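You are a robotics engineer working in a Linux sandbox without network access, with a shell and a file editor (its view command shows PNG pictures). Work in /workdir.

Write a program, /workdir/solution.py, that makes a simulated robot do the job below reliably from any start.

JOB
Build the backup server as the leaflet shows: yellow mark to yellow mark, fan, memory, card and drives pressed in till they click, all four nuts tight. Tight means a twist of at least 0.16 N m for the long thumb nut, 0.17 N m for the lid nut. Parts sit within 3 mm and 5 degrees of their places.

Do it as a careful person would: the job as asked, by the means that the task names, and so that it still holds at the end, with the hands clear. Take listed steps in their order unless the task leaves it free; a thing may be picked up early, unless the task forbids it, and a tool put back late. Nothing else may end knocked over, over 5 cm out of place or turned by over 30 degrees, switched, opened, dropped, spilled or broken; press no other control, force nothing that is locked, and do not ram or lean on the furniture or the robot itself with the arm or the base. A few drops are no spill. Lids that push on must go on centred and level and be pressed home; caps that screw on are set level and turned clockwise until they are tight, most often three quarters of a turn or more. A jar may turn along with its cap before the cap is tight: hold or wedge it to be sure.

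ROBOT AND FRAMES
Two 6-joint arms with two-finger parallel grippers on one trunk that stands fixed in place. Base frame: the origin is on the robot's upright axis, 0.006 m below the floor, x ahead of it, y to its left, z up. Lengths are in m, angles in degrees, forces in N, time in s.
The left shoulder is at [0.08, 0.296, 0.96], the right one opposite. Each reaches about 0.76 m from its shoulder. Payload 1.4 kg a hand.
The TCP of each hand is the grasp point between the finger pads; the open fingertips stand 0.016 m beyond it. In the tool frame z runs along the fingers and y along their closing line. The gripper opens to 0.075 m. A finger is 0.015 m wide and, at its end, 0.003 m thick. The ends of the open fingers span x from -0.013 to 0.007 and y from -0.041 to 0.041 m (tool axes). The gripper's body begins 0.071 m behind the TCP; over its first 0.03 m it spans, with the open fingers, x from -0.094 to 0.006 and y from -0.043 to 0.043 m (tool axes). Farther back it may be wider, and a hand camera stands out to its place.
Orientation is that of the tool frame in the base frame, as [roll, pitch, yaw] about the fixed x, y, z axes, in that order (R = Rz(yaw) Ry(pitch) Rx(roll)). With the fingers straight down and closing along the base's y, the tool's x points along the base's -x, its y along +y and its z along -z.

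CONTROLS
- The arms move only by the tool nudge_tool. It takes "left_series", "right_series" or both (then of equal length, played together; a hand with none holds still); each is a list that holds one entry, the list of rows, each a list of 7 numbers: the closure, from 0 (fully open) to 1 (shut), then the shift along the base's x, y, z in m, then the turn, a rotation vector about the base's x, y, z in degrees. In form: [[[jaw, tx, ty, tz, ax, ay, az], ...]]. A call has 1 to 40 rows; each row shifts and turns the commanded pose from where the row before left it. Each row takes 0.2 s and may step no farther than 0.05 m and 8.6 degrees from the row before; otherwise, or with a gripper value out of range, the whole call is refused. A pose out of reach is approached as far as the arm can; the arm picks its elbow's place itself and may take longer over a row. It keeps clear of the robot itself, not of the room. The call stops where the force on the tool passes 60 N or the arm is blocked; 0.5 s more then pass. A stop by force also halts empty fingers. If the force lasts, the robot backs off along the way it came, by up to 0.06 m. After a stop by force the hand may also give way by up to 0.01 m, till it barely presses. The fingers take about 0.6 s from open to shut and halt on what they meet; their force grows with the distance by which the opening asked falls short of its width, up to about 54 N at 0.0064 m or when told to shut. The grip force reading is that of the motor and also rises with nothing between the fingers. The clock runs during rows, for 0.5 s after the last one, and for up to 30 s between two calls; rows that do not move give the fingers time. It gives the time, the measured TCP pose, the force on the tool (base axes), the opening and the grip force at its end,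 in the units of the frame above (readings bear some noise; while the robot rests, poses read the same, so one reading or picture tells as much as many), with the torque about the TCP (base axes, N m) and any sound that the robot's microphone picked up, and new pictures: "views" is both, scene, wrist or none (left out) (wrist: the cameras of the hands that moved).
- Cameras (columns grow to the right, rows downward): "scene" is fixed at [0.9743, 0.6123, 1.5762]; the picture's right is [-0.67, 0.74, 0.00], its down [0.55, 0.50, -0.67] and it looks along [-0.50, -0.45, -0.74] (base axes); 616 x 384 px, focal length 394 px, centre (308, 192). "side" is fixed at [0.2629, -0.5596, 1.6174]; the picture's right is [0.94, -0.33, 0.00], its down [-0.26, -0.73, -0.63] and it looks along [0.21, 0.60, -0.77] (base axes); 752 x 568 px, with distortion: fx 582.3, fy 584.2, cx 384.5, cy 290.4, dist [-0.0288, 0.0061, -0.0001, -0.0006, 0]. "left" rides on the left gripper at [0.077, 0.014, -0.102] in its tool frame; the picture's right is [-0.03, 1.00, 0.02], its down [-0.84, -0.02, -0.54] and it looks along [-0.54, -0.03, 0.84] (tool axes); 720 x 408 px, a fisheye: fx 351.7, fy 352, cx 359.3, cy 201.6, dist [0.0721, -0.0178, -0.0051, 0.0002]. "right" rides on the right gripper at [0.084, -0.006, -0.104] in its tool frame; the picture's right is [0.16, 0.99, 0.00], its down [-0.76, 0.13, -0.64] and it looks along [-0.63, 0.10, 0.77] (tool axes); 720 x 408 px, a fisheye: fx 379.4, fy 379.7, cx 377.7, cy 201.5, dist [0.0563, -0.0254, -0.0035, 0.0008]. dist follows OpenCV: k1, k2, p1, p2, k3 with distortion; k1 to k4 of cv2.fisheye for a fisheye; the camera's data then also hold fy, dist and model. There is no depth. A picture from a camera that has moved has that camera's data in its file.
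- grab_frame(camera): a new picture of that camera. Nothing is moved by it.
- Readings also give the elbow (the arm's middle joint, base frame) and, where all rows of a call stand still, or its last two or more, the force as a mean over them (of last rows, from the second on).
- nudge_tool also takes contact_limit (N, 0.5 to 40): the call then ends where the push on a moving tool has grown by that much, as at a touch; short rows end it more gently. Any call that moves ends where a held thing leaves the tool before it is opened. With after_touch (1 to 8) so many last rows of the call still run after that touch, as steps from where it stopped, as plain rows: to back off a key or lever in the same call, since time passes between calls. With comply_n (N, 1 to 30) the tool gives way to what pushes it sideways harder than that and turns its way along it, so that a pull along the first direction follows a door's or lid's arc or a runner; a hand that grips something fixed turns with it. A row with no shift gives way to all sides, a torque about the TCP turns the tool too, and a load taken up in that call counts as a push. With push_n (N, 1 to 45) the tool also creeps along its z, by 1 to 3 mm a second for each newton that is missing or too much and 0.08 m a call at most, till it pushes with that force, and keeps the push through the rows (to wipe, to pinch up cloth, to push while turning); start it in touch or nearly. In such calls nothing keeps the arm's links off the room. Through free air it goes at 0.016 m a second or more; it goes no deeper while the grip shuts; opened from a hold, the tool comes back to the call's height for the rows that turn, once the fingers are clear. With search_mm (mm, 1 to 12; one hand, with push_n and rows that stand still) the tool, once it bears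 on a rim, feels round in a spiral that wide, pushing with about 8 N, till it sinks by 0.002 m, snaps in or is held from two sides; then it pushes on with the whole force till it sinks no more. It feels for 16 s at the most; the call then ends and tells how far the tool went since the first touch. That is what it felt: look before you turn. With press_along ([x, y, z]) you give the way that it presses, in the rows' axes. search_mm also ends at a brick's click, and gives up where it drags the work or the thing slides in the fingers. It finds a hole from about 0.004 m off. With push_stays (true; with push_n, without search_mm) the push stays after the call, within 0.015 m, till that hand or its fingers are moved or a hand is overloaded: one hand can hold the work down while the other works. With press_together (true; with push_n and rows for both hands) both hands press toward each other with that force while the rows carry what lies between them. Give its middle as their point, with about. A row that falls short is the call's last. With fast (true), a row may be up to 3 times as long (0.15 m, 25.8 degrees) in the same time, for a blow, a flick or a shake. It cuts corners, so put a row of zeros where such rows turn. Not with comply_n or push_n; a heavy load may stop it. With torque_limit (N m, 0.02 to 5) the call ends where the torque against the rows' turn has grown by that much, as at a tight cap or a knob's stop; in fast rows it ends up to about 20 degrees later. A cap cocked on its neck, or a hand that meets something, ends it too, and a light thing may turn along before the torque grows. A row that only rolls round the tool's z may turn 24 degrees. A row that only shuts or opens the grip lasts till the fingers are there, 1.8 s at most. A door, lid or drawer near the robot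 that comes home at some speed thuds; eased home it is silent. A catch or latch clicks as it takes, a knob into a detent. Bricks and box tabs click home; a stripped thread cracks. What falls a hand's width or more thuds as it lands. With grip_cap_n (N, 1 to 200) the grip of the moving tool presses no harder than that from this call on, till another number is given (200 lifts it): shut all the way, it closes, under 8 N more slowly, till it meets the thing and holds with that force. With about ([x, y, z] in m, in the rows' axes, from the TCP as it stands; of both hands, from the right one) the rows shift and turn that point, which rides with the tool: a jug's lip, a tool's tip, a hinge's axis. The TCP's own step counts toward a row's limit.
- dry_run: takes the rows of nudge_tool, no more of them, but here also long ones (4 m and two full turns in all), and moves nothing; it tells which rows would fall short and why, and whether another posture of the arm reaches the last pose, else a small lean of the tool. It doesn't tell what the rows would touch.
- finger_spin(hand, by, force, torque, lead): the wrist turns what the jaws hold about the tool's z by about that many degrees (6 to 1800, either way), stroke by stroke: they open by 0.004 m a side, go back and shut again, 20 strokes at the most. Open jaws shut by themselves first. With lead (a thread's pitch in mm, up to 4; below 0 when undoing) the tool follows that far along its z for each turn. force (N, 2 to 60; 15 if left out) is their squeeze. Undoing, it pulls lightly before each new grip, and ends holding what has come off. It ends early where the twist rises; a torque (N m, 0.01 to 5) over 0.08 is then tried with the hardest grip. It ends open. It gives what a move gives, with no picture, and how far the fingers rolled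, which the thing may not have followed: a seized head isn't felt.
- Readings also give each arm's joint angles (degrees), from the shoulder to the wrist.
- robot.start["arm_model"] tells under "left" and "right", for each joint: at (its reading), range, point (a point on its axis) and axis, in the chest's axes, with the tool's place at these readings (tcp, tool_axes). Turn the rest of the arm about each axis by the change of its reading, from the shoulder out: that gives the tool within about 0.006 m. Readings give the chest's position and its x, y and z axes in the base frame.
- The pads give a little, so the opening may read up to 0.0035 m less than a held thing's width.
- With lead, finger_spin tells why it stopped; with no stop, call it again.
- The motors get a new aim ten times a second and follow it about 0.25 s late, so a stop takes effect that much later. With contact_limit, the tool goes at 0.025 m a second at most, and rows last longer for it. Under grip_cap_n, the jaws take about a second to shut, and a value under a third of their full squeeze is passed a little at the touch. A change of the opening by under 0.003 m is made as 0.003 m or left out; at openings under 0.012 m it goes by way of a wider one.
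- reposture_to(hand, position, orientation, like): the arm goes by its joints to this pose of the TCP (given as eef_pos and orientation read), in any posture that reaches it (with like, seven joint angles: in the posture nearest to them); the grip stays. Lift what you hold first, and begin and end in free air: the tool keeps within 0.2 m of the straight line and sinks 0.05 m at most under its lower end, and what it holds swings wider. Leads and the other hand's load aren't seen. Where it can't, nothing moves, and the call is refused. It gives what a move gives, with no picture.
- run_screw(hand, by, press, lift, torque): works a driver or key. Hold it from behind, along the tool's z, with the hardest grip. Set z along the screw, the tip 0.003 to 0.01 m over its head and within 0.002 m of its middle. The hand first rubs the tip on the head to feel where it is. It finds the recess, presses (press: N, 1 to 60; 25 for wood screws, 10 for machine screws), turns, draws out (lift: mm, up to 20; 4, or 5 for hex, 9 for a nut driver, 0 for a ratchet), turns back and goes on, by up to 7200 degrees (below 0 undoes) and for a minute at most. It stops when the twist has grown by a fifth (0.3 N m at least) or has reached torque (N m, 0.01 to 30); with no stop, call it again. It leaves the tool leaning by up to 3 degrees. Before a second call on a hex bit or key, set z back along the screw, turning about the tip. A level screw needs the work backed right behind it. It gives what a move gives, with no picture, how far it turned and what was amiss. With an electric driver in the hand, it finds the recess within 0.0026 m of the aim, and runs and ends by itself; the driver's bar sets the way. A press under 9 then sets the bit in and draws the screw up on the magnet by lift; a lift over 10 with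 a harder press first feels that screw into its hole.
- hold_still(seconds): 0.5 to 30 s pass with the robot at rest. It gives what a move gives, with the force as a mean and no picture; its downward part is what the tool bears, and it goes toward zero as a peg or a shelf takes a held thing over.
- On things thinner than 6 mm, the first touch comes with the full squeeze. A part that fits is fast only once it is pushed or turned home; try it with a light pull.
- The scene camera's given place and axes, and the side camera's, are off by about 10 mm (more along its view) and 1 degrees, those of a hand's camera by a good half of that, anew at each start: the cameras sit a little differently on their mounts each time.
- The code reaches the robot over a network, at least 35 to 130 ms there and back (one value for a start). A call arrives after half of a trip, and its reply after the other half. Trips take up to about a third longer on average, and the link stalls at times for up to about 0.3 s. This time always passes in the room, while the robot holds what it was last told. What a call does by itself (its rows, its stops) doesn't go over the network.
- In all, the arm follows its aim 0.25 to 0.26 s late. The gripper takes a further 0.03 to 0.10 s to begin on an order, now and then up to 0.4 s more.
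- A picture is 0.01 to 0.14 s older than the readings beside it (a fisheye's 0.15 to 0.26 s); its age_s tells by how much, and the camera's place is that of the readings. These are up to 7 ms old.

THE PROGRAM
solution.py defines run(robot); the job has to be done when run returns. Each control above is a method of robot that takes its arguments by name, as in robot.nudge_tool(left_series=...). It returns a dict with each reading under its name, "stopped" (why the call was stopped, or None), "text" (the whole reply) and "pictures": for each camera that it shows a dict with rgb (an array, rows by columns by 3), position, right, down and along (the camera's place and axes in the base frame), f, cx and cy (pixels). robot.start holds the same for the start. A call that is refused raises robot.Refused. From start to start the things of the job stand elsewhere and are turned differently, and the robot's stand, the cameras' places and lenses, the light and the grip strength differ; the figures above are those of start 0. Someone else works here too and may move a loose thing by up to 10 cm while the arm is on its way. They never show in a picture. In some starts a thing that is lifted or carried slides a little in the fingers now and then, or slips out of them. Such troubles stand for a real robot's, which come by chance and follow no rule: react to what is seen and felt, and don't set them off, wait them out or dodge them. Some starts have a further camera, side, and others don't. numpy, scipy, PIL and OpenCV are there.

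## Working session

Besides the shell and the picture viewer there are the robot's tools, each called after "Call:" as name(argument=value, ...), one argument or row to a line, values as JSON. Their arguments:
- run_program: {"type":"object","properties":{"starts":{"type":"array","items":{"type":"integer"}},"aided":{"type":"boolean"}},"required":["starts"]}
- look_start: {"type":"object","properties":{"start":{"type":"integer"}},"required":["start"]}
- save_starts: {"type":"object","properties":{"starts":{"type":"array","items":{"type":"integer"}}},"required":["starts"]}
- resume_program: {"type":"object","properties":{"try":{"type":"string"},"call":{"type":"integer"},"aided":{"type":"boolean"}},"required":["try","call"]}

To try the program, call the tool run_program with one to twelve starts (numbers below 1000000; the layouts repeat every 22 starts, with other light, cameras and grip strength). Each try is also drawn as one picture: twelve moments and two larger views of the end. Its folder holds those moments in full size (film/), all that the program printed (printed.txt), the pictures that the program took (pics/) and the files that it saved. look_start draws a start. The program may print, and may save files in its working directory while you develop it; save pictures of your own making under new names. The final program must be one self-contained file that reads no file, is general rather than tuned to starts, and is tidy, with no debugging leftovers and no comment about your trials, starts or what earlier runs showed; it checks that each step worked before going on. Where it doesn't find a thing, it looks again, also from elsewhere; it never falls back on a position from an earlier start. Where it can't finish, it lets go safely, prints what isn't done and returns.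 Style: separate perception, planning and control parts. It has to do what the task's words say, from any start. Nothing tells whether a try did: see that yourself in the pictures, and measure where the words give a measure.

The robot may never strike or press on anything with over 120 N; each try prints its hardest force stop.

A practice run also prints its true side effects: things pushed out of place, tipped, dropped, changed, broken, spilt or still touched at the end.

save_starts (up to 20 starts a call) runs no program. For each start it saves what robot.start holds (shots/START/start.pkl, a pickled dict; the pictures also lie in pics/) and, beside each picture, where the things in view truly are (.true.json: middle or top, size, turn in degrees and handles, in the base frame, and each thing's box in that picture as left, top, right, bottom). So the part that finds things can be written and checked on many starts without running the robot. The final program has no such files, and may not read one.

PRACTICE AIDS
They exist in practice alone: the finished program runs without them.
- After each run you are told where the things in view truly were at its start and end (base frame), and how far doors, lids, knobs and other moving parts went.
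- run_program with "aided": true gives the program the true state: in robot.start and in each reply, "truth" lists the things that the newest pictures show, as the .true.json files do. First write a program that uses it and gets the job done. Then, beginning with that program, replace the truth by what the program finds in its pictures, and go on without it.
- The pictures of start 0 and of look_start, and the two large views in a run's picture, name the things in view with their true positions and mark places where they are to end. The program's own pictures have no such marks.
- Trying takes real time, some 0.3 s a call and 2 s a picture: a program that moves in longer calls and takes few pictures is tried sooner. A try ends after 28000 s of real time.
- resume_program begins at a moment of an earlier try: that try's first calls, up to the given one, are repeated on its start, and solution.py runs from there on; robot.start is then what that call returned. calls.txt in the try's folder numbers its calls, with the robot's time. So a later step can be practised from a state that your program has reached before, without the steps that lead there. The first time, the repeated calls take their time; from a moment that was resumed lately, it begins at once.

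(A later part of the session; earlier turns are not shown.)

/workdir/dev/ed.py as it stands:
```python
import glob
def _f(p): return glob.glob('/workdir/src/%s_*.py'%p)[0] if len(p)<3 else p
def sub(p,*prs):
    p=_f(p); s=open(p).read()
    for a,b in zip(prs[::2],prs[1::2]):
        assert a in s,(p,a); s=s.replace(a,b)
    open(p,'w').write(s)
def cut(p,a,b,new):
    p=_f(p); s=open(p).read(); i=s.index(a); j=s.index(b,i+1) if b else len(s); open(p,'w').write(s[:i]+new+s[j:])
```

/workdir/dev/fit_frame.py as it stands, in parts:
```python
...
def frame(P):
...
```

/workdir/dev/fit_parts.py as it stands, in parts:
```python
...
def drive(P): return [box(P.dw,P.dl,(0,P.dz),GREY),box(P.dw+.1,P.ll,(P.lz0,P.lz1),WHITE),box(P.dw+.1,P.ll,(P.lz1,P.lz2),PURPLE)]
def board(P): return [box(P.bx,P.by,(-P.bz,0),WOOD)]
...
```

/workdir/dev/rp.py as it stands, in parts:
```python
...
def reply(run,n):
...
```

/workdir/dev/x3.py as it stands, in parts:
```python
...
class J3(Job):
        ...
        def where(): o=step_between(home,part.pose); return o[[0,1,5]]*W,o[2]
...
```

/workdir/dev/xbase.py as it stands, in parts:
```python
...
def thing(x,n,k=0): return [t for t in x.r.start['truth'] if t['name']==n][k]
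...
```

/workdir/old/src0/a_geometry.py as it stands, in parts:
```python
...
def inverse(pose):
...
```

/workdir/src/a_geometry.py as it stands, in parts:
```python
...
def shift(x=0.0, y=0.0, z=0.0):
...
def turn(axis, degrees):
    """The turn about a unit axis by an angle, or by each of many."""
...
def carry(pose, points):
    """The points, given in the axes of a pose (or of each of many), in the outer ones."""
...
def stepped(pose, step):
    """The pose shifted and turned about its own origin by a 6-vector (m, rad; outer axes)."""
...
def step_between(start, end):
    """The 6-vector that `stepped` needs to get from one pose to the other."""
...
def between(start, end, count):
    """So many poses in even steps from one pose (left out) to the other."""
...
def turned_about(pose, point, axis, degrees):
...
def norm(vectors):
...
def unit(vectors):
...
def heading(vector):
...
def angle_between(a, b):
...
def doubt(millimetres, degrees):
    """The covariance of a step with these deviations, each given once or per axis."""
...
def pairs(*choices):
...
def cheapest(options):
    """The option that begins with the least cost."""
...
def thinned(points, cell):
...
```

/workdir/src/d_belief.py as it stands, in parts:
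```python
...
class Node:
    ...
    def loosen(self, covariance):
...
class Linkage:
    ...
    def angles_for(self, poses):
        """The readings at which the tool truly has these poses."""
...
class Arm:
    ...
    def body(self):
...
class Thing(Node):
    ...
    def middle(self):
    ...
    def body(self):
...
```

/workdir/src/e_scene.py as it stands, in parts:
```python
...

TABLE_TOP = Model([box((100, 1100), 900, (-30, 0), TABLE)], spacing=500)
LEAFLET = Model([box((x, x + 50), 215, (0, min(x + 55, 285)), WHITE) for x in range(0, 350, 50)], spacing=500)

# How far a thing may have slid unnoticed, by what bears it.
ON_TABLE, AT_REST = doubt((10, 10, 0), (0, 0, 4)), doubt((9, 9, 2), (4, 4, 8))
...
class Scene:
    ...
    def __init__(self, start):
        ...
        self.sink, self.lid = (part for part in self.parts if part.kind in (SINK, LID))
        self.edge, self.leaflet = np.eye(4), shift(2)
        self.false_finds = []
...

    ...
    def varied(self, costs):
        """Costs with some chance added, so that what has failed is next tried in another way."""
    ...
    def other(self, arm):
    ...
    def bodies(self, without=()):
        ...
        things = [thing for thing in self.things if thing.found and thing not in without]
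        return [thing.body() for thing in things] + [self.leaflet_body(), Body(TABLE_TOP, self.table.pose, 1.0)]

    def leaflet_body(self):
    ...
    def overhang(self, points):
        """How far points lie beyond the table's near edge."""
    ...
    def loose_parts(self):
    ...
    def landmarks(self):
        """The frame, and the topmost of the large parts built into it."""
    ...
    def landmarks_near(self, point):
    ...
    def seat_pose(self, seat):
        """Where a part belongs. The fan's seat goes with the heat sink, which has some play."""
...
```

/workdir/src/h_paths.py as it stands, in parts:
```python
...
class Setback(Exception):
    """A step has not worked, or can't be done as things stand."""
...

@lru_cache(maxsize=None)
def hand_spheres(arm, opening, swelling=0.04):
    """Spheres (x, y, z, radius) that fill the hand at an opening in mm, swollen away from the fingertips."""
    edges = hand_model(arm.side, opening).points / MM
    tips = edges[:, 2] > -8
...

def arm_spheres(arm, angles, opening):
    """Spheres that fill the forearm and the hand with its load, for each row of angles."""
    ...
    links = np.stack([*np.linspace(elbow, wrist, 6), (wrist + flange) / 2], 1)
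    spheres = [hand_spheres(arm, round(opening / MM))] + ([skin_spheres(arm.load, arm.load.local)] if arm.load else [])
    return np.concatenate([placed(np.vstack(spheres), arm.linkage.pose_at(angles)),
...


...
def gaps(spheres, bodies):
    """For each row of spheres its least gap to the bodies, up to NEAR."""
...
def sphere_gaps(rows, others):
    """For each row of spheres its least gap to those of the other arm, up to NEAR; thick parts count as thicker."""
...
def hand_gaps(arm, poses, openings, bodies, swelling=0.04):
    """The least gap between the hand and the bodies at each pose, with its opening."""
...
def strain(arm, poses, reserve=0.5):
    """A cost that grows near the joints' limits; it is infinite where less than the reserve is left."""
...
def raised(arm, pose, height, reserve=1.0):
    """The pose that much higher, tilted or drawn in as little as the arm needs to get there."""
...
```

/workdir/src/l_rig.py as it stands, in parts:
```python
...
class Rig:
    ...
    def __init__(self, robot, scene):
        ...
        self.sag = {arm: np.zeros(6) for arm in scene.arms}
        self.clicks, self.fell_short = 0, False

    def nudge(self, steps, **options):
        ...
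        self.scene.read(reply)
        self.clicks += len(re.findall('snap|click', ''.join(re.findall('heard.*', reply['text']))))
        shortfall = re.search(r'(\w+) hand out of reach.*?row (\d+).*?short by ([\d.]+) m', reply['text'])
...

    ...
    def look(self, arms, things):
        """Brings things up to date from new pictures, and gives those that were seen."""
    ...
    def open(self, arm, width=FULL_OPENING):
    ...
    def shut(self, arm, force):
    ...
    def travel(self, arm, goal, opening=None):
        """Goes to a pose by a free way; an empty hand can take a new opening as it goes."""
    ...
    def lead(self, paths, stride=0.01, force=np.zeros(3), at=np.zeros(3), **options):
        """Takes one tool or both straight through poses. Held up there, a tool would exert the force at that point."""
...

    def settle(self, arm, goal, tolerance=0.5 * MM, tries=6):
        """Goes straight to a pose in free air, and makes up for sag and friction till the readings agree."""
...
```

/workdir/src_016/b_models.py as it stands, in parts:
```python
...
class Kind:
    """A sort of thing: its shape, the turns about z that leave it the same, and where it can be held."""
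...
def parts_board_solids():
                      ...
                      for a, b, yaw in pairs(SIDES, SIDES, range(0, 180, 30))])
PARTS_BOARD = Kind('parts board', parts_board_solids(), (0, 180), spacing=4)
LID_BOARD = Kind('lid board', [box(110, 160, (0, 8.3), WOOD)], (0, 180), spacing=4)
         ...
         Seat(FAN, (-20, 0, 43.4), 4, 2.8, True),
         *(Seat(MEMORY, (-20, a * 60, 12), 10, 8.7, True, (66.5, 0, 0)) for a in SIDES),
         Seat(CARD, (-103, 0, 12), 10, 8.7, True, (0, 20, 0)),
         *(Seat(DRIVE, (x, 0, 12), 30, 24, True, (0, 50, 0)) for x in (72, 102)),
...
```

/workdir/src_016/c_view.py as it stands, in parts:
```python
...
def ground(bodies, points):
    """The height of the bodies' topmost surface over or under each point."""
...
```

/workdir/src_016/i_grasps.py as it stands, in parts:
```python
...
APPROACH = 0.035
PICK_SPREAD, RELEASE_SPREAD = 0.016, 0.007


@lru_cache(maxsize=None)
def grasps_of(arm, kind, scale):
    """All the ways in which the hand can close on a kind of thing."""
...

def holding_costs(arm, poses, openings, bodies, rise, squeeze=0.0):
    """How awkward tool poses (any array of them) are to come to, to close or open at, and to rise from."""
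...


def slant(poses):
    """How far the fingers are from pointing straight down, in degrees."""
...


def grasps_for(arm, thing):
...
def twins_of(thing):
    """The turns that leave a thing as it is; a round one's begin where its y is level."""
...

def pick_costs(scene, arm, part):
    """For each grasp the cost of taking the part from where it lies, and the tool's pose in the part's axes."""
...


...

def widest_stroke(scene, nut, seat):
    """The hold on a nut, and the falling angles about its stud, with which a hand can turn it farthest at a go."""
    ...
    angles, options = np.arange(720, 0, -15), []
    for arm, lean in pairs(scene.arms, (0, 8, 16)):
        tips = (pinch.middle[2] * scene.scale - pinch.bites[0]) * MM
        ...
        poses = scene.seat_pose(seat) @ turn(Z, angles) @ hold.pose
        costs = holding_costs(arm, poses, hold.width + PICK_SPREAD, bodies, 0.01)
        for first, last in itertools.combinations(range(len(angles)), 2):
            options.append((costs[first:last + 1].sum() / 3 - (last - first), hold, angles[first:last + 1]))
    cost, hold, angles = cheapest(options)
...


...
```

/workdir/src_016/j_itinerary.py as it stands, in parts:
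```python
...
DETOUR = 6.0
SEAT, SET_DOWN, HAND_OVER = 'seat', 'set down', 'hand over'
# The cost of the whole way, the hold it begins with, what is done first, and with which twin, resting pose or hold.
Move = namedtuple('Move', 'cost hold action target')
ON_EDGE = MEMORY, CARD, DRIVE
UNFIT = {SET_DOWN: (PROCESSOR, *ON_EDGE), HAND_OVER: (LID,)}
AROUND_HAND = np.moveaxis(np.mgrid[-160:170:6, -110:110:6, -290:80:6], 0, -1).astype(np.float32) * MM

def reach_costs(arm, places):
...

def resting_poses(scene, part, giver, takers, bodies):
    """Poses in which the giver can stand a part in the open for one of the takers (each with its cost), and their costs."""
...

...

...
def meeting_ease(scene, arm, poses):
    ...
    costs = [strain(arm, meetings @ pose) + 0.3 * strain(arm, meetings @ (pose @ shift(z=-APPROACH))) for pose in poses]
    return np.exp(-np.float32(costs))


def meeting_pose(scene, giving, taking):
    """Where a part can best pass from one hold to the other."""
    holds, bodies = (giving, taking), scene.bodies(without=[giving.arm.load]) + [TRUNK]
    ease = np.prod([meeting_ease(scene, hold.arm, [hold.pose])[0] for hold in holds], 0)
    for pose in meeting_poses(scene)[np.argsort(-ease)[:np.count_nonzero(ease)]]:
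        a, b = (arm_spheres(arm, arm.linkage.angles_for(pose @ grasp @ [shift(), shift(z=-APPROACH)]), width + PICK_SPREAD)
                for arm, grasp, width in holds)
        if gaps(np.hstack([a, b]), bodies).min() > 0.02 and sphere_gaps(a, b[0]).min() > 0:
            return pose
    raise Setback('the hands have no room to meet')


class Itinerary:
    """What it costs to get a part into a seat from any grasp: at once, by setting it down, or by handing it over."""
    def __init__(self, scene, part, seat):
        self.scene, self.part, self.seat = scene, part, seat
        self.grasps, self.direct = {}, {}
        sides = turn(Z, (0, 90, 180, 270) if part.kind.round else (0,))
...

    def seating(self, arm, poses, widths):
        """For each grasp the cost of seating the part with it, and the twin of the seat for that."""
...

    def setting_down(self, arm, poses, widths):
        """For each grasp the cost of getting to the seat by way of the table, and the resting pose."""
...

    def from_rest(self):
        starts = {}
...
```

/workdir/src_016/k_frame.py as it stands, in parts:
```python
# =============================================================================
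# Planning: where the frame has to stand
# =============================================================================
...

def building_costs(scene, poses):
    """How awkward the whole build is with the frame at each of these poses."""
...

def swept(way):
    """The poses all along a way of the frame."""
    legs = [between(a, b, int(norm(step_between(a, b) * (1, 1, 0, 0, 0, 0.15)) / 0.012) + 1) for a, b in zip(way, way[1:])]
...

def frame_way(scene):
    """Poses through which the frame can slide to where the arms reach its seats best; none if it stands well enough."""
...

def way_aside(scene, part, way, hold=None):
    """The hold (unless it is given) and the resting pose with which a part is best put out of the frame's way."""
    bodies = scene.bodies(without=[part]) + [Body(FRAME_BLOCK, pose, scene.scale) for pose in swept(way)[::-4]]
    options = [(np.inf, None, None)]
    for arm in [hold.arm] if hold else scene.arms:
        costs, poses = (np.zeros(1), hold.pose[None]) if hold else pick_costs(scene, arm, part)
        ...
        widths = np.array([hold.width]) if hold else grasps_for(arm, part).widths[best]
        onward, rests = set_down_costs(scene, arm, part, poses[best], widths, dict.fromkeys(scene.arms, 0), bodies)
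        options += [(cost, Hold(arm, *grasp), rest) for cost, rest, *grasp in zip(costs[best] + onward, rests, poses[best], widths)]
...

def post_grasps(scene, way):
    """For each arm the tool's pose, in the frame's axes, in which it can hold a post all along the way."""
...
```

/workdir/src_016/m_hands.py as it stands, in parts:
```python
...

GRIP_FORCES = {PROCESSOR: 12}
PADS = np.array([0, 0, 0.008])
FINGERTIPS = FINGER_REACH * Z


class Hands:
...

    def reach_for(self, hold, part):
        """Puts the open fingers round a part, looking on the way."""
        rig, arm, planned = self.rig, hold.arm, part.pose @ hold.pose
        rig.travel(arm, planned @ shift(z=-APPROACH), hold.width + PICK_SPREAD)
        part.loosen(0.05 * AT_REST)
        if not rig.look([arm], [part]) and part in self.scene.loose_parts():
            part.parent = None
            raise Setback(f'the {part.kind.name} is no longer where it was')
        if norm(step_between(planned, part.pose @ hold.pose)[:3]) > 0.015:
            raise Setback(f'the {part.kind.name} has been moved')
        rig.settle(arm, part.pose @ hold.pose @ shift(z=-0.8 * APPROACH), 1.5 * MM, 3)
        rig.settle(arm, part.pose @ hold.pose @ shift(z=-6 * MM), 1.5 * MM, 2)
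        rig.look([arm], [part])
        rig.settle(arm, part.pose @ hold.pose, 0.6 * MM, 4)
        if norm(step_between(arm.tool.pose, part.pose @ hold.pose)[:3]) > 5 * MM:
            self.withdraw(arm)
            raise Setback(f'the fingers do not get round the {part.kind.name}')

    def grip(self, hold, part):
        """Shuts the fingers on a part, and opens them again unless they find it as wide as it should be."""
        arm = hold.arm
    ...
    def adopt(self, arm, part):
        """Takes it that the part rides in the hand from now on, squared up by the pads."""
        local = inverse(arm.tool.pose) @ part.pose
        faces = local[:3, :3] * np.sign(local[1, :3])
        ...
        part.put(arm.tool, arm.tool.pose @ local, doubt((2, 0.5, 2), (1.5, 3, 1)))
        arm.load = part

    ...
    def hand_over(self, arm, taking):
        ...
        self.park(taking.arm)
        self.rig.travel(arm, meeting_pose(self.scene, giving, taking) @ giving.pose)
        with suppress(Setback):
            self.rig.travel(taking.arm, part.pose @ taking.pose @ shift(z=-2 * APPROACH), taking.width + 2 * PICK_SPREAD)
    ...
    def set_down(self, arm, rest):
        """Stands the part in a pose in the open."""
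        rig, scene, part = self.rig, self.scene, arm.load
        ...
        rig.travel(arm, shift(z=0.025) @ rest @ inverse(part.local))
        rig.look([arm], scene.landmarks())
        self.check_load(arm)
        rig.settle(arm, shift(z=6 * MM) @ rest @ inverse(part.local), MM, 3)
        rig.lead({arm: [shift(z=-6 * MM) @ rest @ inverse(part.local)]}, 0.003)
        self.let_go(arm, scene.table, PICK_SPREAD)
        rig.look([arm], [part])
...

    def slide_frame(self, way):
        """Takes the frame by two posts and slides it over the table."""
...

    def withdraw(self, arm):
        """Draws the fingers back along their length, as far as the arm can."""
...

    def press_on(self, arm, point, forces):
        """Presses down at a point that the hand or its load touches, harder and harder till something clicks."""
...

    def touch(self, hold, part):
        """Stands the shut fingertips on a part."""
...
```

```bash
cd /workdir/dev; cat > tmp.py <<'E'
from ed import *
sub('b','''PARTS_BOARD = Kind('parts board', parts_board_solids(), (0, 180), spacing=4)''',
'''PARTS_BOARD = Kind('parts board', parts_board_solids(), (0, 180), [((-84, -106, 13), 22, line, [4.5]) for line in (X, Y)], 4)''',
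'(-20, a * 60, 12), 10, 8.7,','(-20, a * 60, 13.4), 8.6, 7.3,','(-103, 0, 12), 10, 8.7,','(-103, 0, 13.4), 8.6, 7.3,',
'''

@lru_cache(maxsize=None)
def hand_model''','''STAGES = COOLING, SLOTS, BAYS, CLOSING = SEATS[:5], SEATS[5:8], SEATS[8:10], SEATS[10:]


@lru_cache(maxsize=None)
def hand_model''')
sub('e','box((100, 1100), 900, (-30, 0), TABLE)','box((-12, 1000), 1100, (-100, 0), TABLE)','np.eye(4), shift(2)','shift(0.11), shift(2)',
'Body(TABLE_TOP, self.table.pose, 1.0)','Body(TABLE_TOP, self.table.pose @ self.edge, 1.0)')
sub('i','''PICK_SPREAD, RELEASE_SPREAD = 0.016, 0.007
''','''PICK_SPREAD, RELEASE_SPREAD = 0.016, 0.007
PADS, FINGERTIPS = 0.008 * Z, FINGER_REACH * Z
THIN = MEMORY, CARD
ON_EDGE = *THIN, DRIVE
''')
cut('i','def holding_costs(','def slant(','''def crowding_costs(arm, poses, costs, openings, bodies, squeeze=0.0):
    """The costs of tool poses (any array of them), raised by how little room there is to come to them."""
    openings, costs = np.broadcast_to(openings, poses.shape[:-2]), costs + np.zeros(poses.shape[:-2])
    for back in 0, 0.7 * APPROACH:
        left = np.isfinite(costs)
        costs[left] += np.where(hand_gaps(arm, poses[left] @ shift(z=-back), openings[left], bodies) > -squeeze, 0, np.inf)
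    left = np.isfinite(costs)
    costs[left] += np.logaddexp(0, -hand_gaps(arm, poses[left], openings[left], bodies, 0.16) / (2.5 * MM))
    return costs


def holding_costs(arm, poses, openings, bodies, rise, squeeze=0.0):
    """How awkward tool poses are to come to, to close or open at, and to rise from."""
    costs = strain(arm, poses) + 0.3 * (strain(arm, poses @ shift(z=-APPROACH), 0.2) + strain(arm, shift(z=rise) @ poses, 0.2))
    return crowding_costs(arm, poses, costs, openings, bodies + [TRUNK], squeeze)


''')
cut('i','def pick_costs(','def widest_stroke(','''def squared(kind, local):
    """The pose, in the tool's axes, that a part takes when the pads close on it at a slant."""
    faces = local[:3, :3] * np.sign(local[1, :3])
    face = unit(Y - local[1, 2] * local[:3, 2]) if kind.round else faces[:, faces[1].argmax()]
    pinched = PADS if abs(face @ local[:3, 2]) > 0.7 else PADS - face * ((PADS - local[:3, 3]) @ face)
    return shift(y=-pinched[1]) @ turned_about(local, pinched, unit(np.cross(face, Y)), angle_between(face, Y))


def opening_for(width):
    return np.minimum(1.15 * width + PICK_SPREAD, FULL_OPENING)


def pick_costs(scene, arm, part):
    """For each grasp the cost of taking the part from where it lies, and the tool's pose in the part's axes.

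    Where the arm cannot come square to the part, it may come tipped or turned a little: the part then gives."""
    grasps, bodies = grasps_for(arm, part), scene.bodies(without=[part])
    costs, poses = np.full(len(grasps.costs), np.inf), grasps.poses.copy()
    pads = part.pose @ twins_of(part)[:, None] @ grasps.poses @ shift(*PADS)
    stiffness = 2.5 if part.kind in ON_EDGE else 0.7
    skews = sorted((stiffness * ((tip / 8) ** 2 + (twist / 9) ** 2), tip, twist) for tip, twist in pairs(range(-24, 25, 8), range(-24, 25, 12)))
    for extra, tip, twist in skews:
        if costs.min() > extra + 2:
            trials = turn(Z, twist) @ pads @ turn(X, tip)
            trials[..., 3] = pads[..., 3]
            trials = trials @ shift(*-PADS)
            found = holding_costs(arm, trials, opening_for(grasps.widths), bodies, 0.035) + np.square(slant(trials) / 60) + extra
            better = found.min(0) < costs
            costs[better], poses[better] = found.min(0)[better], inverse(part.pose) @ trials[found.argmin(0), range(len(costs))][better]
    return scene.varied(costs + grasps.costs), poses


def leverage_costs(seat, poses):
    """How much worse a part goes into its seat with each grasp than with one straight over its middle."""
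    off_centre = norm(carry(poses, [FINGERTIPS])[:, 0, :2])
    return np.square(slant(poses) / 18) + seat.clicks * np.square(off_centre / (0.016 if seat.kind in THIN else 0.026))


def seat_costs(scene, arm, part, seat, poses, widths):
    """For each twin of the part and each grasp the cost of putting the part into the seat."""
    tools = scene.seat_pose(seat) @ part.kind.twins[:, None] @ poses
    costs = holding_costs(arm, tools, widths + RELEASE_SPREAD, scene.bodies(without=[part]), (seat.depth + 15) * MM, 3 * MM)
    return costs + leverage_costs(seat, poses)


''')
sub('i','pairs(scene.arms, (0, 8, 16))','pairs(scene.arms, (0, 8, 16, 25, 34))',
'''        costs = holding_costs(arm, poses, hold.width + PICK_SPREAD, bodies, 0.01)
''','''        costs, own = holding_costs(arm, poses, hold.width + PICK_SPREAD, bodies, 0.01), scene.varied(lean / 8)
''','costs[first:last + 1].sum() / 3 - (last - first)','own + costs[first:last + 1].sum() / 3 - (last - first)')
sub('m','''PADS = np.array([0, 0, 0.008])
FINGERTIPS = FINGER_REACH * Z
''','')

sub('j','''SEAT, SET_DOWN, HAND_OVER = 'seat', 'set down', 'hand over'
''','''SEAT, STAND, LAY, HAND_OVER = 'seat', 'stand', 'lay', 'hand over'
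''','''ON_EDGE = MEMORY, CARD, DRIVE
UNFIT = {SET_DOWN: (PROCESSOR, *ON_EDGE), HAND_OVER: (LID,)}
''','''DETOURS = {STAND: (SINK, FAN, LID, THUMB_NUT, LID_NUT), LAY: (THUMB_NUT, LID_NUT), HAND_OVER: (PROCESSOR, SINK, FAN, *ON_EDGE)}
''')
cut('j','def resting_poses(','@lru_cache','''def resting_poses(scene, part, giver, takers, bodies, lie):
    """Poses in which the giver can leave a part in the open for one of the takers, and how cramped each is."""
    def disc(radius):
        return cv2.getStructuringElement(cv2.MORPH_ELLIPSE, (2 * int(radius / CELL) + 1,) * 2)

    heights, outline = ground(bodies, CHART + scene.table.pose[:3, 3]), carry(lie, part.kind.model.skin) * (1, 1, 0)
    level = cv2.morphologyEx(heights, cv2.MORPH_GRADIENT, disc(min(outline.max(0)[:2].min(), 0.05) + 0.02)) < 1.5 * MM
    floor = (heights < scene.table.pose[2, 3] + 0.01) & (ground([scene.frame.body()], CHART) == 0) & (scene.overhang(CHART) < 0)
    if scene.lid.parent is scene.frame:
        floor |= abs(heights - scene.lid.pose[2, 3]) < 6 * MM
    aside, boards = CHART @ scene.edge[:3, 1], [thing.middle @ scene.edge[:3, 1] for thing in scene.things[:3] if thing.found]
    cells = 3 * np.argwhere((level & floor & (aside > min(boards) - 0.1) & (aside < max(boards) + 0.1))[::3, ::3])
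    places = (CHART + heights[..., None] * Z)[tuple(cells.T)]
    turns = turn(Z, range(0, 360, 15))
    feet = places[:, None, None] + carry(turns, thinned(outline, 0.012))
    under = np.ravel_multi_index(np.rint((feet - CHART[0, 0]) / CELL).astype(int).T[:2], heights.shape, 'clip').T
    costs = np.exp(np.minimum(scene.overhang(feet).max(-1) / 0.012 + 3, 9))
    for margin, weight in (0.01, 3000), (0.028, 80), (0.055, 25):
        costs += weight * np.maximum(cv2.dilate(heights, disc(margin)).ravel()[under].max(-1) - places[:, 2:] - MM, 0)
    taking = np.min([reach_costs(arm, places) + grasps.costs.min() for arm, grasps in takers.items()], 0)
    chosen = []
    for index in np.argsort(costs.min(1) + taking + 0.4 * reach_costs(giver, places))[:400]:
        if len(chosen) < 10 and all(norm(places[index] - places[other]) > 0.035 for other in chosen):
            chosen.append(index)
    if not chosen:
        raise Setback(f'there is no room to set the {part.kind.name} down')
    poses = np.array([shift(*places[index]) for index in chosen])[:, None] @ turns @ lie
    return poses.reshape(-1, 4, 4), costs[chosen].ravel()


def set_down_costs(scene, arm, part, poses, widths, takers, bodies, lie=np.eye(4)):
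    """For each grasp the least cost of leaving the part for one of the takers' grasps, and the resting pose for that."""
    rests, costs = resting_poses(scene, part, arm, takers, bodies, lie)
    taking = []
    for taker, grasps in takers.items():
        best = np.argsort(grasps.costs)[:16]
        taking.append(holding_costs(taker, rests[:, None] @ grasps.poses[best], opening_for(grasps.widths[best]), bodies, 0.035))
        taking[-1] += grasps.costs[best]
    costs = scene.varied(costs + np.hstack(taking).min(1))
    rests, costs = (array[costs <= costs.min() + 12] for array in (rests, costs))
    costs = costs[:, None] + holding_costs(arm, rests[:, None] @ poses, widths + PICK_SPREAD, bodies, 0.025, MM)
    return costs.min(0) + np.square(slant(lie @ poses) / 40), rests[costs.argmin(0)]


def grasps_all_round(arm, part):
    """The grasps on a part; those on a round one from four sides."""
    (poses, widths, costs), sides = grasps_for(arm, part), turn(Z, range(0, 360, 90 if part.kind.round else 360))
    return Grasps((sides[:, None] @ poses).reshape(-1, 4, 4), *np.tile([widths, costs], len(sides)))


''')
cut('j','def meeting_pose(scene','class Itinerary','''def meeting_pose(scene, giving, taking):
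    """Where a part can best pass from one hold to the other, if anywhere."""
    holds, bodies = (giving, taking), scene.bodies(without=[giving.arm.load]) + [TRUNK]
    ease = np.prod([meeting_ease(scene, hold.arm, [hold.pose])[0] for hold in holds], 0)
    for pose in meeting_poses(scene)[np.argsort(-ease)[:min(np.count_nonzero(ease), 60)]]:
        a, b = (arm_spheres(arm, arm.linkage.angles_for(pose @ grasp @ [shift(), shift(z=-APPROACH)]), opening_for(width), False)
                for arm, grasp, width in holds)
        if gaps(np.hstack([a, b]), bodies).min() > 0.02 and sphere_gaps(a, b[0]).min() > 0:
            return pose
    return None


''')
sub('h','def arm_spheres(arm, angles, opening):','def arm_spheres(arm, angles, opening, loaded=True):','if arm.load else [])','if arm.load and loaded else [])')
cut('j','        self.grasps, self.direct = {}, {}','    def seating(','''        self.grasps, self.direct = {arm: grasps_all_round(arm, part) for arm in scene.arms}, {}
        for arm in scene.arms:
            poses, widths, costs = grasps_for(arm, part)
            self.direct[arm] = np.resize(self.seating(arm, poses, widths)[0] + costs, len(self.grasps[arm].costs))
        self.least = min(costs.min() for costs in self.direct.values())

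''')
cut('j','    def setting_down(','    def from_rest(','''    def standing(self, arm, poses, widths):
        """For each grasp the cost of getting to the seat by standing the part somewhere, and the resting pose."""
        takers = {taker: grasps._replace(costs=self.direct[taker] + DETOUR) for taker, grasps in self.grasps.items()}
        return set_down_costs(self.scene, arm, self.part, poses, widths, takers, self.scene.bodies(without=[self.part]))

    def laying(self, arm, poses, widths):
        """The same for a nut that is first laid on its side, so that it can be taken at a slant and then stood up."""
        part, onward = self.part, self.least + 2 * DETOUR + 4
        takers = {taker: grasps._replace(costs=np.where(abs(slant(grasps.poses) - 45) < 6, grasps.costs + onward, np.inf))
                  for taker, grasps in self.grasps.items()}
        radius, _, length = part.kind.model.corners.max(0) * part.scale
        lie, spins = shift(-length / 2, 0, radius) @ turn(Y, 90), turn(Z, -heading(poses[:, :3, 2].T))
        costs, rests = set_down_costs(self.scene, arm, part, spins @ poses, widths, takers, self.scene.bodies(without=[part]), lie)
        return costs, rests @ spins

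    def moves(self, action, arm, grasps):
        """The moves of one sort from these grasps, the best first."""
        poses, widths, costs = grasps
        held = inverse([squared(self.part.kind, local) for local in inverse(poses)])
        onward = {SEAT: self.seating, STAND: self.standing, LAY: self.laying, HAND_OVER: self.handing_over}[action]
        further, targets = onward(arm, held, widths)
        for k in np.argsort(costs + further)[:min(np.isfinite(costs + further).sum(), 12)]:
            if action != HAND_OVER or meeting_pose(self.scene, Hold(arm, held[k], widths[k]), targets[k]) is not None:
                yield Move(costs[k] + further[k], Hold(arm, poses[k], widths[k]), action, targets[k])

    def best_move(self, starts):
        """The best first move from any of these grasps, given for each arm."""
        moves = [Move(np.inf, None, None, None)]
        floor = self.least + min((grasps.costs.min() for grasps in starts.values()), default=np.inf)
        for (action, detours), arm in pairs(((SEAT, 0), (STAND, 1.2), (HAND_OVER, 2), (LAY, 3)), starts):
            if cheapest(moves).cost > floor + detours * DETOUR and (action == SEAT or self.part.kind in DETOURS[action]):
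                moves += itertools.islice(self.moves(action, arm, starts[arm]), 1)
        return cheapest(moves)

    def best_hold(self):
        """The hold that is best in the seat itself."""
        arm = min(self.direct, key=lambda arm: self.direct[arm].min())
        best = self.scene.varied(self.direct[arm]).argmin()
        return Hold(arm, self.grasps[arm].poses[best], self.grasps[arm].widths[best])

''')
sub('j','return np.exp(-np.float32(costs))','return np.exp(-0.6 * np.float32(costs))')

sub('k','# Planning: where the frame has to stand','# Planning: where the frame and the parts board have to stand','''spacing=500)

''','''spacing=500)
HOPELESS = 45.0

''')
cut('k','def building_costs(','def swept(','''def least_costs(poses, choices):
    """For each pose of a thing the cost of the best choice: an arm, tool poses in the thing's axes, and their own costs."""
    least = np.full(len(poses), HOPELESS)
    for arm, tools, costs in choices:
        for tool, cost in zip(tools[costs < HOPELESS], costs[costs < HOPELESS]):
            better = least > cost
            least[better] = np.minimum(least[better], cost + 1.6 * strain(arm, poses[better] @ tool))
    return least


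def building_costs(scene, seat, poses):
    """How awkward a seat is to fill with the frame at each of these poses."""
    part, choices = scene.parts[SEATS.index(seat)], []
    bodies = [thing.body() for thing in scene.things if scene.frame in (thing, thing.parent)]
    for arm in scene.arms:
        grasps, widths, costs = grasps_for(arm, part)
        fetching = DETOUR * (1 if part.kind in DETOURS[STAND] else 2)
        if part.found and len(part.kind.twins) == 1:
            fetching = np.minimum(pick_costs(scene, arm, part)[0], fetching)
        elif part.middle[1] * arm.side > 0:
            fetching = 0
        costs = costs + fetching + leverage_costs(seat, grasps) * (4 if part.kind.round else 1)
        tools = scene.seat_pose(seat) @ part.kind.twins[::3 if part.kind.round else 1, None] @ grasps
        costs = crowding_costs(arm, tools, costs, widths + RELEASE_SPREAD, bodies, 3 * MM)
        choices.append((arm, inverse(scene.frame.pose) @ shift(z=0.01) @ tools, costs))
    return least_costs(poses, choices)


def unloading_costs(scene, drive, poses):
    """How awkward a drive is to take for any of the bays, with the parts board at each of these poses."""
    itineraries, choices = [Itinerary(scene, drive, seat) for seat in BAYS], []
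    for arm in scene.arms:
        grasps = grasps_for(arm, drive).poses
        onward = np.mean([np.minimum(way.direct[arm], 2 * DETOUR + min(way.least, 15)) for way in itineraries], 0)
        choices.append((arm, drive.local @ grasps, onward + np.square(slant(grasps) / 25)))
    return least_costs(poses, choices)


''')
sub('k','"""The poses all along a way of the frame."""','"""The poses all along a way over the table."""')
cut('k','def frame_way(','def way_aside(','''def sliding_ways(scene, thing, obstacles, overhang, costs_at):
    """Poses through which a thing can slide to where it costs less, the best first, with how the cost changes."""
    fixed = [other.body() for other in obstacles if other.found] + [scene.leaflet_body()]

    def moved(xs, ys, turns):
        steps = np.array([(x, y, 0, 0, 0, np.radians(angle)) for x, y, angle in pairs(xs, ys, turns)])
        poses = np.array([stepped(thing.pose, step) for step in steps])
        borne = scene.overhang(carry(poses, thing.kind.model.corners * thing.scale)).max(1) < overhang
        return poses[borne], footprint_gaps(thing, poses[borne], fixed), norm(steps[borne] * (1, 1, 0, 0, 0, 0.15))

    def reached(start, poses, costs):
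        needed = min(footprint_gaps(thing, start[None], fixed)[0] - MM, 6 * MM)
        for index in np.argsort(costs):
            if footprint_gaps(thing, between(start, poses[index], 12), fixed).min() > needed:
                yield costs[index], poses[index]

    poses, room, length = moved(np.arange(-0.04, 0.011, 0.01), np.arange(-0.04, 0.041, 0.01), range(-24, 25, 4))
    freed = next(reached(thing.pose, poses, 0.1 * length - room), (0, thing.pose))[1]
    poses, room, length = moved(np.arange(-0.24, 0.061, 0.015), np.arange(-0.165, 0.166, 0.015), range(-42, 43, 6))
    poses, length = poses[room > 0.008], length[room > 0.008]
    staying, *costs = costs_at(np.array([thing.pose, *poses]))
    for cost, goal in reached(freed, poses, costs + 12 * length):
        yield cost - staying, [thing.pose, freed, goal]


def frame_way(scene, stage):
    """The frame's way to where the arms do this stage best, and the later ones well; none if it stands well enough."""
    def costs_at(poses):
        return sum((1 if seat in stage else 0.5) * building_costs(scene, seat, poses) for seat in SEATS[SEATS.index(stage[0]):])

    ways = itertools.islice(sliding_ways(scene, scene.frame, (scene.board, scene.lid_board, scene.lid), -0.012, costs_at), 40)
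    return cheapest([(-4, []), *((cost + sum(2 if part.kind.round else 4 for part in in_the_way(scene, way)), way)
                                 for cost, way in ways)])[1]


def board_way(scene):
    """The parts board's way to where its drives are within easy reach; none if they are."""
    drives = [part for part in scene.parts if part.kind is DRIVE and part.parent is scene.board]
    obstacles = [thing for thing in scene.things if thing.parent is scene.table and thing is not scene.board]

    def costs_at(poses):
        return sum((unloading_costs(scene, drive, poses) for drive in drives), 15 * norm(poses[:, :3, 3] - scene.board.pose[:3, 3]))

    return cheapest([(-4, []), *itertools.islice(sliding_ways(scene, scene.board, obstacles, 0.06, costs_at), 1)])[1]


''')
sub('k','''    options = [(np.inf, None, None)]
''','''    options, takers = [(np.inf, None, None)], {arm: grasps_all_round(arm, part) for arm in scene.arms}
    takers = {arm: grasps._replace(costs=grasps.costs + slant(grasps.poses) / 15) for arm, grasps in takers.items()}
''','dict.fromkeys(scene.arms, 0), bodies)','takers, bodies)')
cut('k','def post_grasps(',None,'''def sliding_holds(scene, thing, way):
    """Holds by which a thing can be slid all along a way: the frame by two posts, the board by its block."""
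    bodies, options = scene.bodies(without=[thing]), []
    for arm in scene.arms:
        poses, widths, _ = grasps_for(arm, thing)
        poses = poses.copy()
        poses[:, :2, 3] *= thing.scale / (round(thing.scale * 50) / 50)
        riders = [part.body() for part in scene.parts if part.parent is thing]
        costs = holding_costs(arm, np.array(way)[:, None] @ poses, widths + 2 * PICK_SPREAD, bodies_left_by(scene, thing), 0.03).max(0)
        costs = crowding_costs(arm, thing.pose @ poses, costs + np.square((slant(poses) - 15) / 35), widths + 2 * PICK_SPREAD, riders)
        costs = scene.varied(costs)
        options.append([(costs[k], Hold(arm, poses[k], widths[k])) for k in np.argsort(costs)[:40] if np.isfinite(costs[k])])
    if thing is scene.board and any(options):
        return [cheapest(sum(options, []))[1]]

    def cost(choice):
        (left_cost, left), (right_cost, right) = choice
        return left_cost + right_cost + 10 * abs((way[0] @ (left.pose + right.pose))[1, 3] / 2 - way[0][1, 3])

    for (_, left), (_, right) in sorted(pairs(*options), key=cost):
        if norm(step_between(left.pose, right.pose)[:3]) > 0.1:
            spheres = (arm_spheres(arm, arm.linkage.angles_for(way @ pose), 0.04) for arm, pose, _ in (left, right))
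            if min(sphere_gaps(a[None], b + (0, 0, 0, 0.01))[0] for a, b in zip(*spheres)) >= NEAR:
                return [left, right]
    raise Setback(f'no hand gets a hold on the {thing.kind.name}')
''')
sub('k','''    bodies, options = scene.bodies(without=[thing]), []
''','''    riders, options = [part for part in scene.parts if part.parent is thing], []
    bodies, riders = scene.bodies(without=[thing, *riders]), [part.body() for part in riders]
''','''        riders = [part.body() for part in scene.parts if part.parent is thing]
''','','bodies_left_by(scene, thing)','bodies')

# hands
cut('m','    def reach_for(','    def grip(','''    def reach_for(self, hold, part):
        """Puts the open fingers round a part, looking on the way."""
        rig, scene, arm, planned = self.rig, self.scene, hold.arm, part.pose @ hold.pose
        rig.travel(arm, planned @ shift(z=-APPROACH), opening_for(hold.width))
        part.loosen(0.05 * AT_REST)
        if part not in rig.look([arm], scene.landmarks_near(part.middle) + [part]) and part in scene.loose_parts():
            scene.false_finds.append((part.kind, part.pose[:3, 3]))
            part.parent = None
            raise Setback(f'the {part.kind.name} is no longer where it was')
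        if norm(step_between(planned, part.pose @ hold.pose)[:3]) > 0.018:
            raise Setback(f'the {part.kind.name} has been moved')
        rig.settle(arm, part.pose @ hold.pose @ shift(z=-0.8 * APPROACH), 1.5 * MM, 3)
        rig.settle(arm, part.pose @ hold.pose @ shift(z=-6 * MM), 1.5 * MM, 2)
        rig.look([arm], [part])
        rig.settle(arm, part.pose @ hold.pose, 0.6 * MM, 5)
        if norm(step_between(arm.tool.pose, part.pose @ hold.pose)[:3] * (1, 1, 0.6)) > 5 * MM:
            self.withdraw(arm)
            raise Setback(f'the fingers do not get round the {part.kind.name}')

''')
cut('m','        local = inverse(arm.tool.pose) @ part.pose','        arm.load = part','''        local = squared(part.kind, inverse(arm.tool.pose) @ part.pose)
        part.put(arm.tool, arm.tool.pose @ local, doubt((2.5, 1, 3.5), (1.5, 3, 1)))
''')
sub('m','''        self.rig.travel(arm, meeting_pose(self.scene, giving, taking) @ giving.pose)
''','''        meeting = meeting_pose(self.scene, giving, taking)
        if meeting is None:
            raise Setback('the hands have no room to meet')
        self.rig.travel(arm, meeting @ giving.pose)
''','''        """Stands the part in a pose in the open."""''','''        """Leaves the part in a pose in the open."""''',
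'''        rig.look([arm], scene.landmarks())
''','''        rig.look([arm], dict.fromkeys(scene.landmarks_near(rest[:3, 3]) + scene.landmarks()))
''','''        rig.lead({arm: [shift(z=-6 * MM) @ rest @ inverse(part.local)]}, 0.003)
''','''        rig.lead({arm: [shift(z=-3 * MM) @ rest @ inverse(part.local)]}, 0.003)
        rig.lead({arm: [rest @ inverse(part.local)]}, 0.003, -2.5 * Z, part.middle)
''')
cut('m','    def slide_frame(','    def withdraw(','''    def slide(self, thing, way):
        """Takes hold of the frame or the parts board, and slides it over the table."""
        rig, holds = self.rig, sliding_holds(self.scene, thing, way)
        arms = [hold.arm for hold in holds]
        for arm in self.scene.arms:
            self.park(arm)
        for arm, grasp, width in holds:
            rig.travel(arm, raised(arm, thing.pose @ grasp @ shift(z=-APPROACH), 0.02), width + 2 * PICK_SPREAD)
            if not rig.look([arm], [thing]) or norm(step_between(way[0], thing.pose)[:3]) > 0.025:
                raise Setback(f'the {thing.kind.name} is no longer where it was')
        for (arm, grasp, _), back in pairs(holds, (0.8 * APPROACH, 0)):
            rig.settle(arm, thing.pose @ grasp @ shift(z=-back), MM, 3)
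        try:
            for arm, _, width in holds:
                rig.shut(arm, 25 if len(holds) > 1 else 45)
                if abs(arm.opening - width) > 6 * MM:
                    raise Setback(f'the fingers have missed the {thing.kind.name}')
            moves = swept([thing.pose, *way[1:]]) @ inverse(thing.pose)
            rig.haul({arm: moves @ arm.tool.pose for arm in arms})
            thing.local = inverse(thing.base) @ moves[-1] @ thing.pose
        finally:
            thing.loosen(ON_TABLE)
            rig.lead({arm: [arm.tool.pose] for arm in arms})
            for arm, _, width in holds:
                rig.open(arm, width + 2 * PICK_SPREAD)
                self.withdraw(arm)
        rig.look(arms, [thing])
        for arm in arms:
            self.park(arm)

''')
cut('m','    def press_on(','    def touch(','''    def press_on(self, arm, point):
        """Presses down at a point that the hand or its load touches, harder and harder till something clicks.

        Tells whether the robot itself was in the way of that."""
        rig, pose = self.rig, arm.tool.pose
        with suppress(Setback):
            for force in PRESSES:
                rig.lead({arm: [pose]}, 0.008, -force * Z, point)
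                if rig.clicked or rig.fell_short or pose[2, 3] - arm.tool.pose[2, 3] > (10 + 0.2 * force) * MM:
                    break
        hindered = rig.fell_short and not rig.clicked
        rig.lead({arm: [shift(z=min(arm.tool.pose[2, 3] + 4 * MM - pose[2, 3], 0)) @ pose]}, 0.03)
        return hindered

''')
sub('m','''GRIP_FORCES = {PROCESSOR: 12}
''','''GRIP_FORCES = {PROCESSOR: 12}
PRESSES = 12, 22, 32, 42, 50
''')
sub('l','self.clicks, self.fell_short = 0, False','self.clicked = self.fell_short = False',
'''self.clicks += len(re.findall('snap|click', ''.join(re.findall('heard.*', reply['text']))))''','''self.clicked |= bool(re.search('heard.*(snap|click)', reply['text']))''',
'''    def settle(''','''    def haul(self, paths):
        """Leads tools that drag something over the table, and then makes up for how far they trail."""
        self.lead(paths, 0.006)
        aims = {arm: poses[-1] for arm, poses in paths.items()}
        for _ in range(2):
            aims = {arm: stepped(aims[arm], step_between(arm.tool.pose, poses[-1]) * (0.7, 0.7, 0, 0, 0, 0.7))
                    for arm, poses in paths.items()}
            self.lead({arm: [aim] for arm, aim in aims.items()}, 0.006)

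    def settle(''')
E
python tmp.py; grep -h -A7 'press -12' ../runs/016_start53/say.txt | cut -c1-150 | head -70
```

```text
     press -12.0 [-0.2 -0.8 -1.3  0.1  0.4 -0.1] [ 1.9  1.6 10.4]
  pressed #346 True
  #347 look r:frame 0.74/179 d0.9 l:frame 0.80/227 d0.3 r:sink 0.82/123 d0.8 l:sink 0.75/115 d0.7 r:fan 0.61/103 d0.7 l:fan 0.65/95 d3.4
     was [ 0.4 -0.8  1.4] est [-0.2 -0.4  0.   0.2 -0.   0. ] true [ 0.6 -0.3  1.8 90.   2. ]
  #351 look r:frame 0.75/183 d1.0 l:frame 0.80/235 d0.3 r:sink 0.82/123 d0.5 l:sink 0.82/114 d0.6 r:fan 0.56/93 d1.5 l:fan 0.82/164 d0.8
* => fan est 0.8 0.3 0.6 true [-0.5 -0.4  1.8 90.   0. ] clicks 1
== checkpoint p4 call 351 t 587.5 cpu 76
* STEP 5 memory module
--
     press -12.0 [-0.2  0.1 -3.   0.   0.2 -0. ] [-0.6 -1.3 11.4]
     press -22.0 [-0.8  0.5 -6.2 -0.   0.4 -0. ] [-1.   1.4 17.4]
     press -32.0 [-2.   0.9 -8.1 -0.1  0.8  0.1] [-0.8 -1.5 28.9]
   #507 nudge_tool None | heard: snap
     press -42.0 [ -4.7  -1.3 -16.   -0.5   1.5   0.1] [ 2.4  2.8 35.5]
  pressed #508 True
  #509 look r:frame 0.74/140 d0.7 l:frame 0.72/191 d0.2 r:sink 0.87/111 d0.2 l:sink 0.85/157 d0.2 r:modul 0.74/135 d0.1 l:modul 0.87/70 d0.4
     was [-1.3  0.1  3.7] est [-0.3 -0.1  2.9  0.1  0.6  0. ] true [ 0.7 -0.8  4.6  0.   1. ]
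--
     press -12.0 [-0.  -0.7 -1.2 -0.2 -0.1 -0. ] [ 2.4  2.  11.2]
     press -22.0 [-0.8 -1.  -3.5 -0.4  0.   0.1] [ 0.4  0.  19.9]
     press -32.0 [-2.5 -2.5 -5.9 -0.6  0.5  0.2] [-0.7  2.  29.3]
     press -42.0 [ -4.5  -2.3 -10.2  -1.4   1.3   0.3] [-2.6 -2.8 35.7]
     press -50.0 [ -4.1  -3.  -11.4  -1.4   1.3   0.2] [-1.8 -0.3 43.9]
  pressed #528 False
  #530 look r:frame 0.71/242 d0.4 r:sink 0.89/111 d2.1 r:modul 0.99/185 d1.2
* => modul est 0.2 1.3 1.0 true [0.6 0.3 3.6 0.  1. ] clicks 1
--
     press -12.0 [-0.9  1.1 -3.6 -0.   0.5  0.2] [-3.1 -1.6 12.3]
     press -22.0 [-1.5  1.7 -7.4  0.1  0.5  0.2] [-4.7 -4.9 21.1]
   #582 nudge_tool None | heard: snap
     press -32.0 [ -3.6   0.4 -14.3  -0.2   1.2   0.3] [-2.  -1.4 28.6]
  pressed #583 True
  #584 look r:frame 0.65/98 d1.1 l:frame 0.64/163 d0.4 r:sink 0.83/108 d0.7 l:sink 0.83/141 d0.8 r:modul 0.79/132 d0.3 l:modul 0.71/78 d0.4
     was [-1.5 -0.3  1.8] est [-0.3 -0.2  1.6  0.1  0.2  0.2] true [ 0.5 -0.8  3.6  1.   1. ]
  #588 look r:frame 0.75/115 d0.4 l:frame 0.65/160 d0.4 r:sink 0.79/106 d1.7 l:sink 0.79/152 d1.0 r:modul 0.85/203 d3.3 l:modul 0.63/151 d1.3
--
     press -12.0 [-1.2 -0.5 -2.4 -0.1  0.4 -0.1] [-8.6 -3.7 12.7]
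     press -22.0 [-3.9 -0.5 -4.5 -0.1  1.1 -0.1] [-2.2 -0.3 22.1]
     press -32.0 [ -7.4  -2.2 -12.2  -0.7   2.4  -0. ] [ 1.5  1.5 30.8]
     press -42.0 [ -7.6  -2.3 -14.1  -0.8   2.4   0. ] [ 3.7  2.2 41.7]
     press -50.0 [ -8.7  -2.1 -15.9  -0.9   2.7   0. ] [-9.8 -5.5 48.1]
  pressed #601 False
  #603 look r:frame 0.85/231 d0.4 r:sink 1.00/29 d0.2 r:modul 0.94/182 d2.2
* => modul est 0.4 1.3 8.5 true [1.3 2.5 2.5 0.  9. ] clicks 1
--
     press -12.0 [-0.9 -0.4 -2.2 -0.1  0.2  0.1] [ 1.4  1.3 11.8]
     press -22.0 [-1.6 -0.9 -4.2 -0.3  0.4  0.1] [ 2.   1.4 21.3]
     press -32.0 [ -5.1  -2.5 -11.7  -0.9   1.6   0.1] [ 1.2  2.2 29.3]
     press -42.0 [ -5.8  -3.  -13.8  -1.    1.8   0. ] [-0.6 -1.3 38.7]
     press -50.0 [ -6.1  -2.9 -15.6  -1.1   2.    0.1] [-5.2 -3.7 46.9]
  pressed #620 False
  #622 look r:frame 0.92/226 d1.1 r:sink 1.00/23 d0.2 r:modul 0.93/183 d0.3
* => modul est 0.7 1.3 10.6 true [ 1.3  2.5  2.5  0.  11. ] clicks 1
--
     press -12.0 [-0.7 -0.2 -1.7 -0.3  0.1  0.1] [ 2.5  1.  11.7]
     press -22.0 [-1.4 -0.2 -3.8 -0.5  0.4  0.1] [-0.7 -0.7 21.4]
     press -32.0 [ -5.5  -1.4 -11.3  -1.1   1.5   0.2] [-0.1  0.6 29.1]
     press -42.0 [ -5.3  -3.1 -13.2  -1.    1.7   0.1] [-5.7 -3.6 39.3]
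     press -50.0 [ -6.6  -2.1 -14.6  -1.2   1.9   0.2] [ 4.2  3.2 46.3]
  pressed #657 False
  #659 look r:frame 0.90/233 d0.7 r:sink 1.00/30 d0.2 r:modul 0.91/184 d0.1
* => modul est 0.7 1.4 10.9 true [ 1.3  2.5  2.5  0.  11. ] clicks 1
--
     press -12.0 [ 0.2 -0.6 -2.1 -0.2  0.  -0. ] [-2.2 -1.2  9.8]
   #726 nudge_tool None | heard: snap
     press -22.0 [-0.3 -0.5 -8.9 -0.5  0.2  0.1] [-3.9 -1.4 18.2]
  pressed #727 True
  #728 look r:frame 0.87/132 d1.3 l:frame 0.61/204 d0.1 r:sink 0.84/115 d2.2 l:sink 0.92/137 d1.5 r:card 0.81/183 d0.5 l:card 0.61/269 d1.2
     was [0.  0.7 2.5] est [-0.2  0.   1.6  0.3  0.5  0. ] true [ 0.3 -0.7  3.3  0.   0. ]
  #732 look r:frame 0.86/136 d0.7 l:frame 0.64/203 d0.2 r:sink 0.79/121 d0.6 l:sink 0.89/140 d0.8 r:card 0.87/278 d1.6 l:card 0.63/366 d2.4
```

View /workdir/start0/pics/000_side.png

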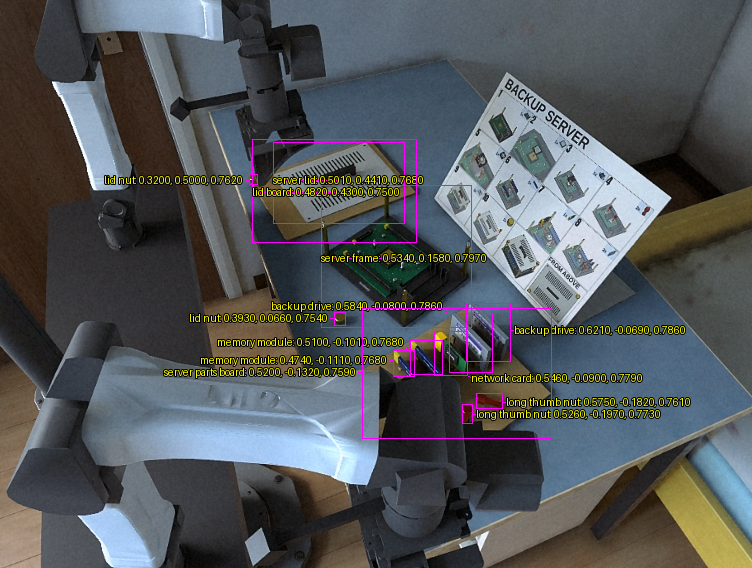

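```bash
cd /workdir; grep -h '=> modul\|=> card\|=> drive' runs/016*/say.txt | grep 'clicks 1' | awk '{$1="";$2="";print}' | sort | awk 'NR%2' | cut -c1-80
```

```text
  card est 0.1 2.2 0.8 true [-0.2 0.1 2.7 0. 1. ] clicks 1
  card est 0.3 1.6 7.5 true [ 5.2 -1.1 2.4 0. 11. ] clicks 1
  card est 0.3 1.8 1.3 true [-0.2 -0.3 3.9 0. 1. ] clicks 1
  card est 0.4 1.9 1.9 true [ 1.3 -1.3 2.3 0. 2. ] clicks 1
  card est 0.4 2.0 1.4 true [351.6 -11.3 -3.8 -99. 1. ] clicks 1
  card est 0.5 1.9 4.5 true [ 2.3 -1.4 2.3 1. 5. ] clicks 1
  card est 0.7 2.1 10.7 true [ 4.4 -0.7 2.7 0. 11. ] clicks 1
  card est 1.2 1.7 10.6 true [ 4.4 -0.7 2.7 0. 11. ] clicks 1
  drive est 0.2 0.1 0.6 true [0.4 0.7 1.2 1. 0. ] clicks 1
  drive est 0.6 2.2 0.8 true [-0. -0. 0.2 0. 0. ] clicks 1
  drive est 0.8 2.4 0.9 true [0.4 0.6 0.2 0. 0. ] clicks 1
  modul est 0.2 1.5 0.1 true [-0.4 0.1 2.4 0. 0. ] clicks 1
  modul est 0.2 2.3 0.5 true [ 0.7 -0.8 4.6 0. 1. ] clicks 1
  modul est 0.4 1.3 8.5 true [1.3 2.5 2.5 0. 9. ] clicks 1
  modul est 0.7 1.3 10.6 true [ 1.3 2.5 2.5 0. 11. ] clicks 1
  modul est 0.7 1.4 10.9 true [ 1.3 2.5 2.5 0. 11. ] clicks 1
  modul est 0.8 1.4 10.8 true [ 10.5 -17.5 -5.6 0. 54. ] clicks 1
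  modul est 1.8 1.2 4.0 true [ 0.5 -0.8 3.6 1. 1. ] clicks 1
  modul est 3.1 0.8 4.2 true [-0.3 -2.7 2.5 0. 11. ] clicks 1
```

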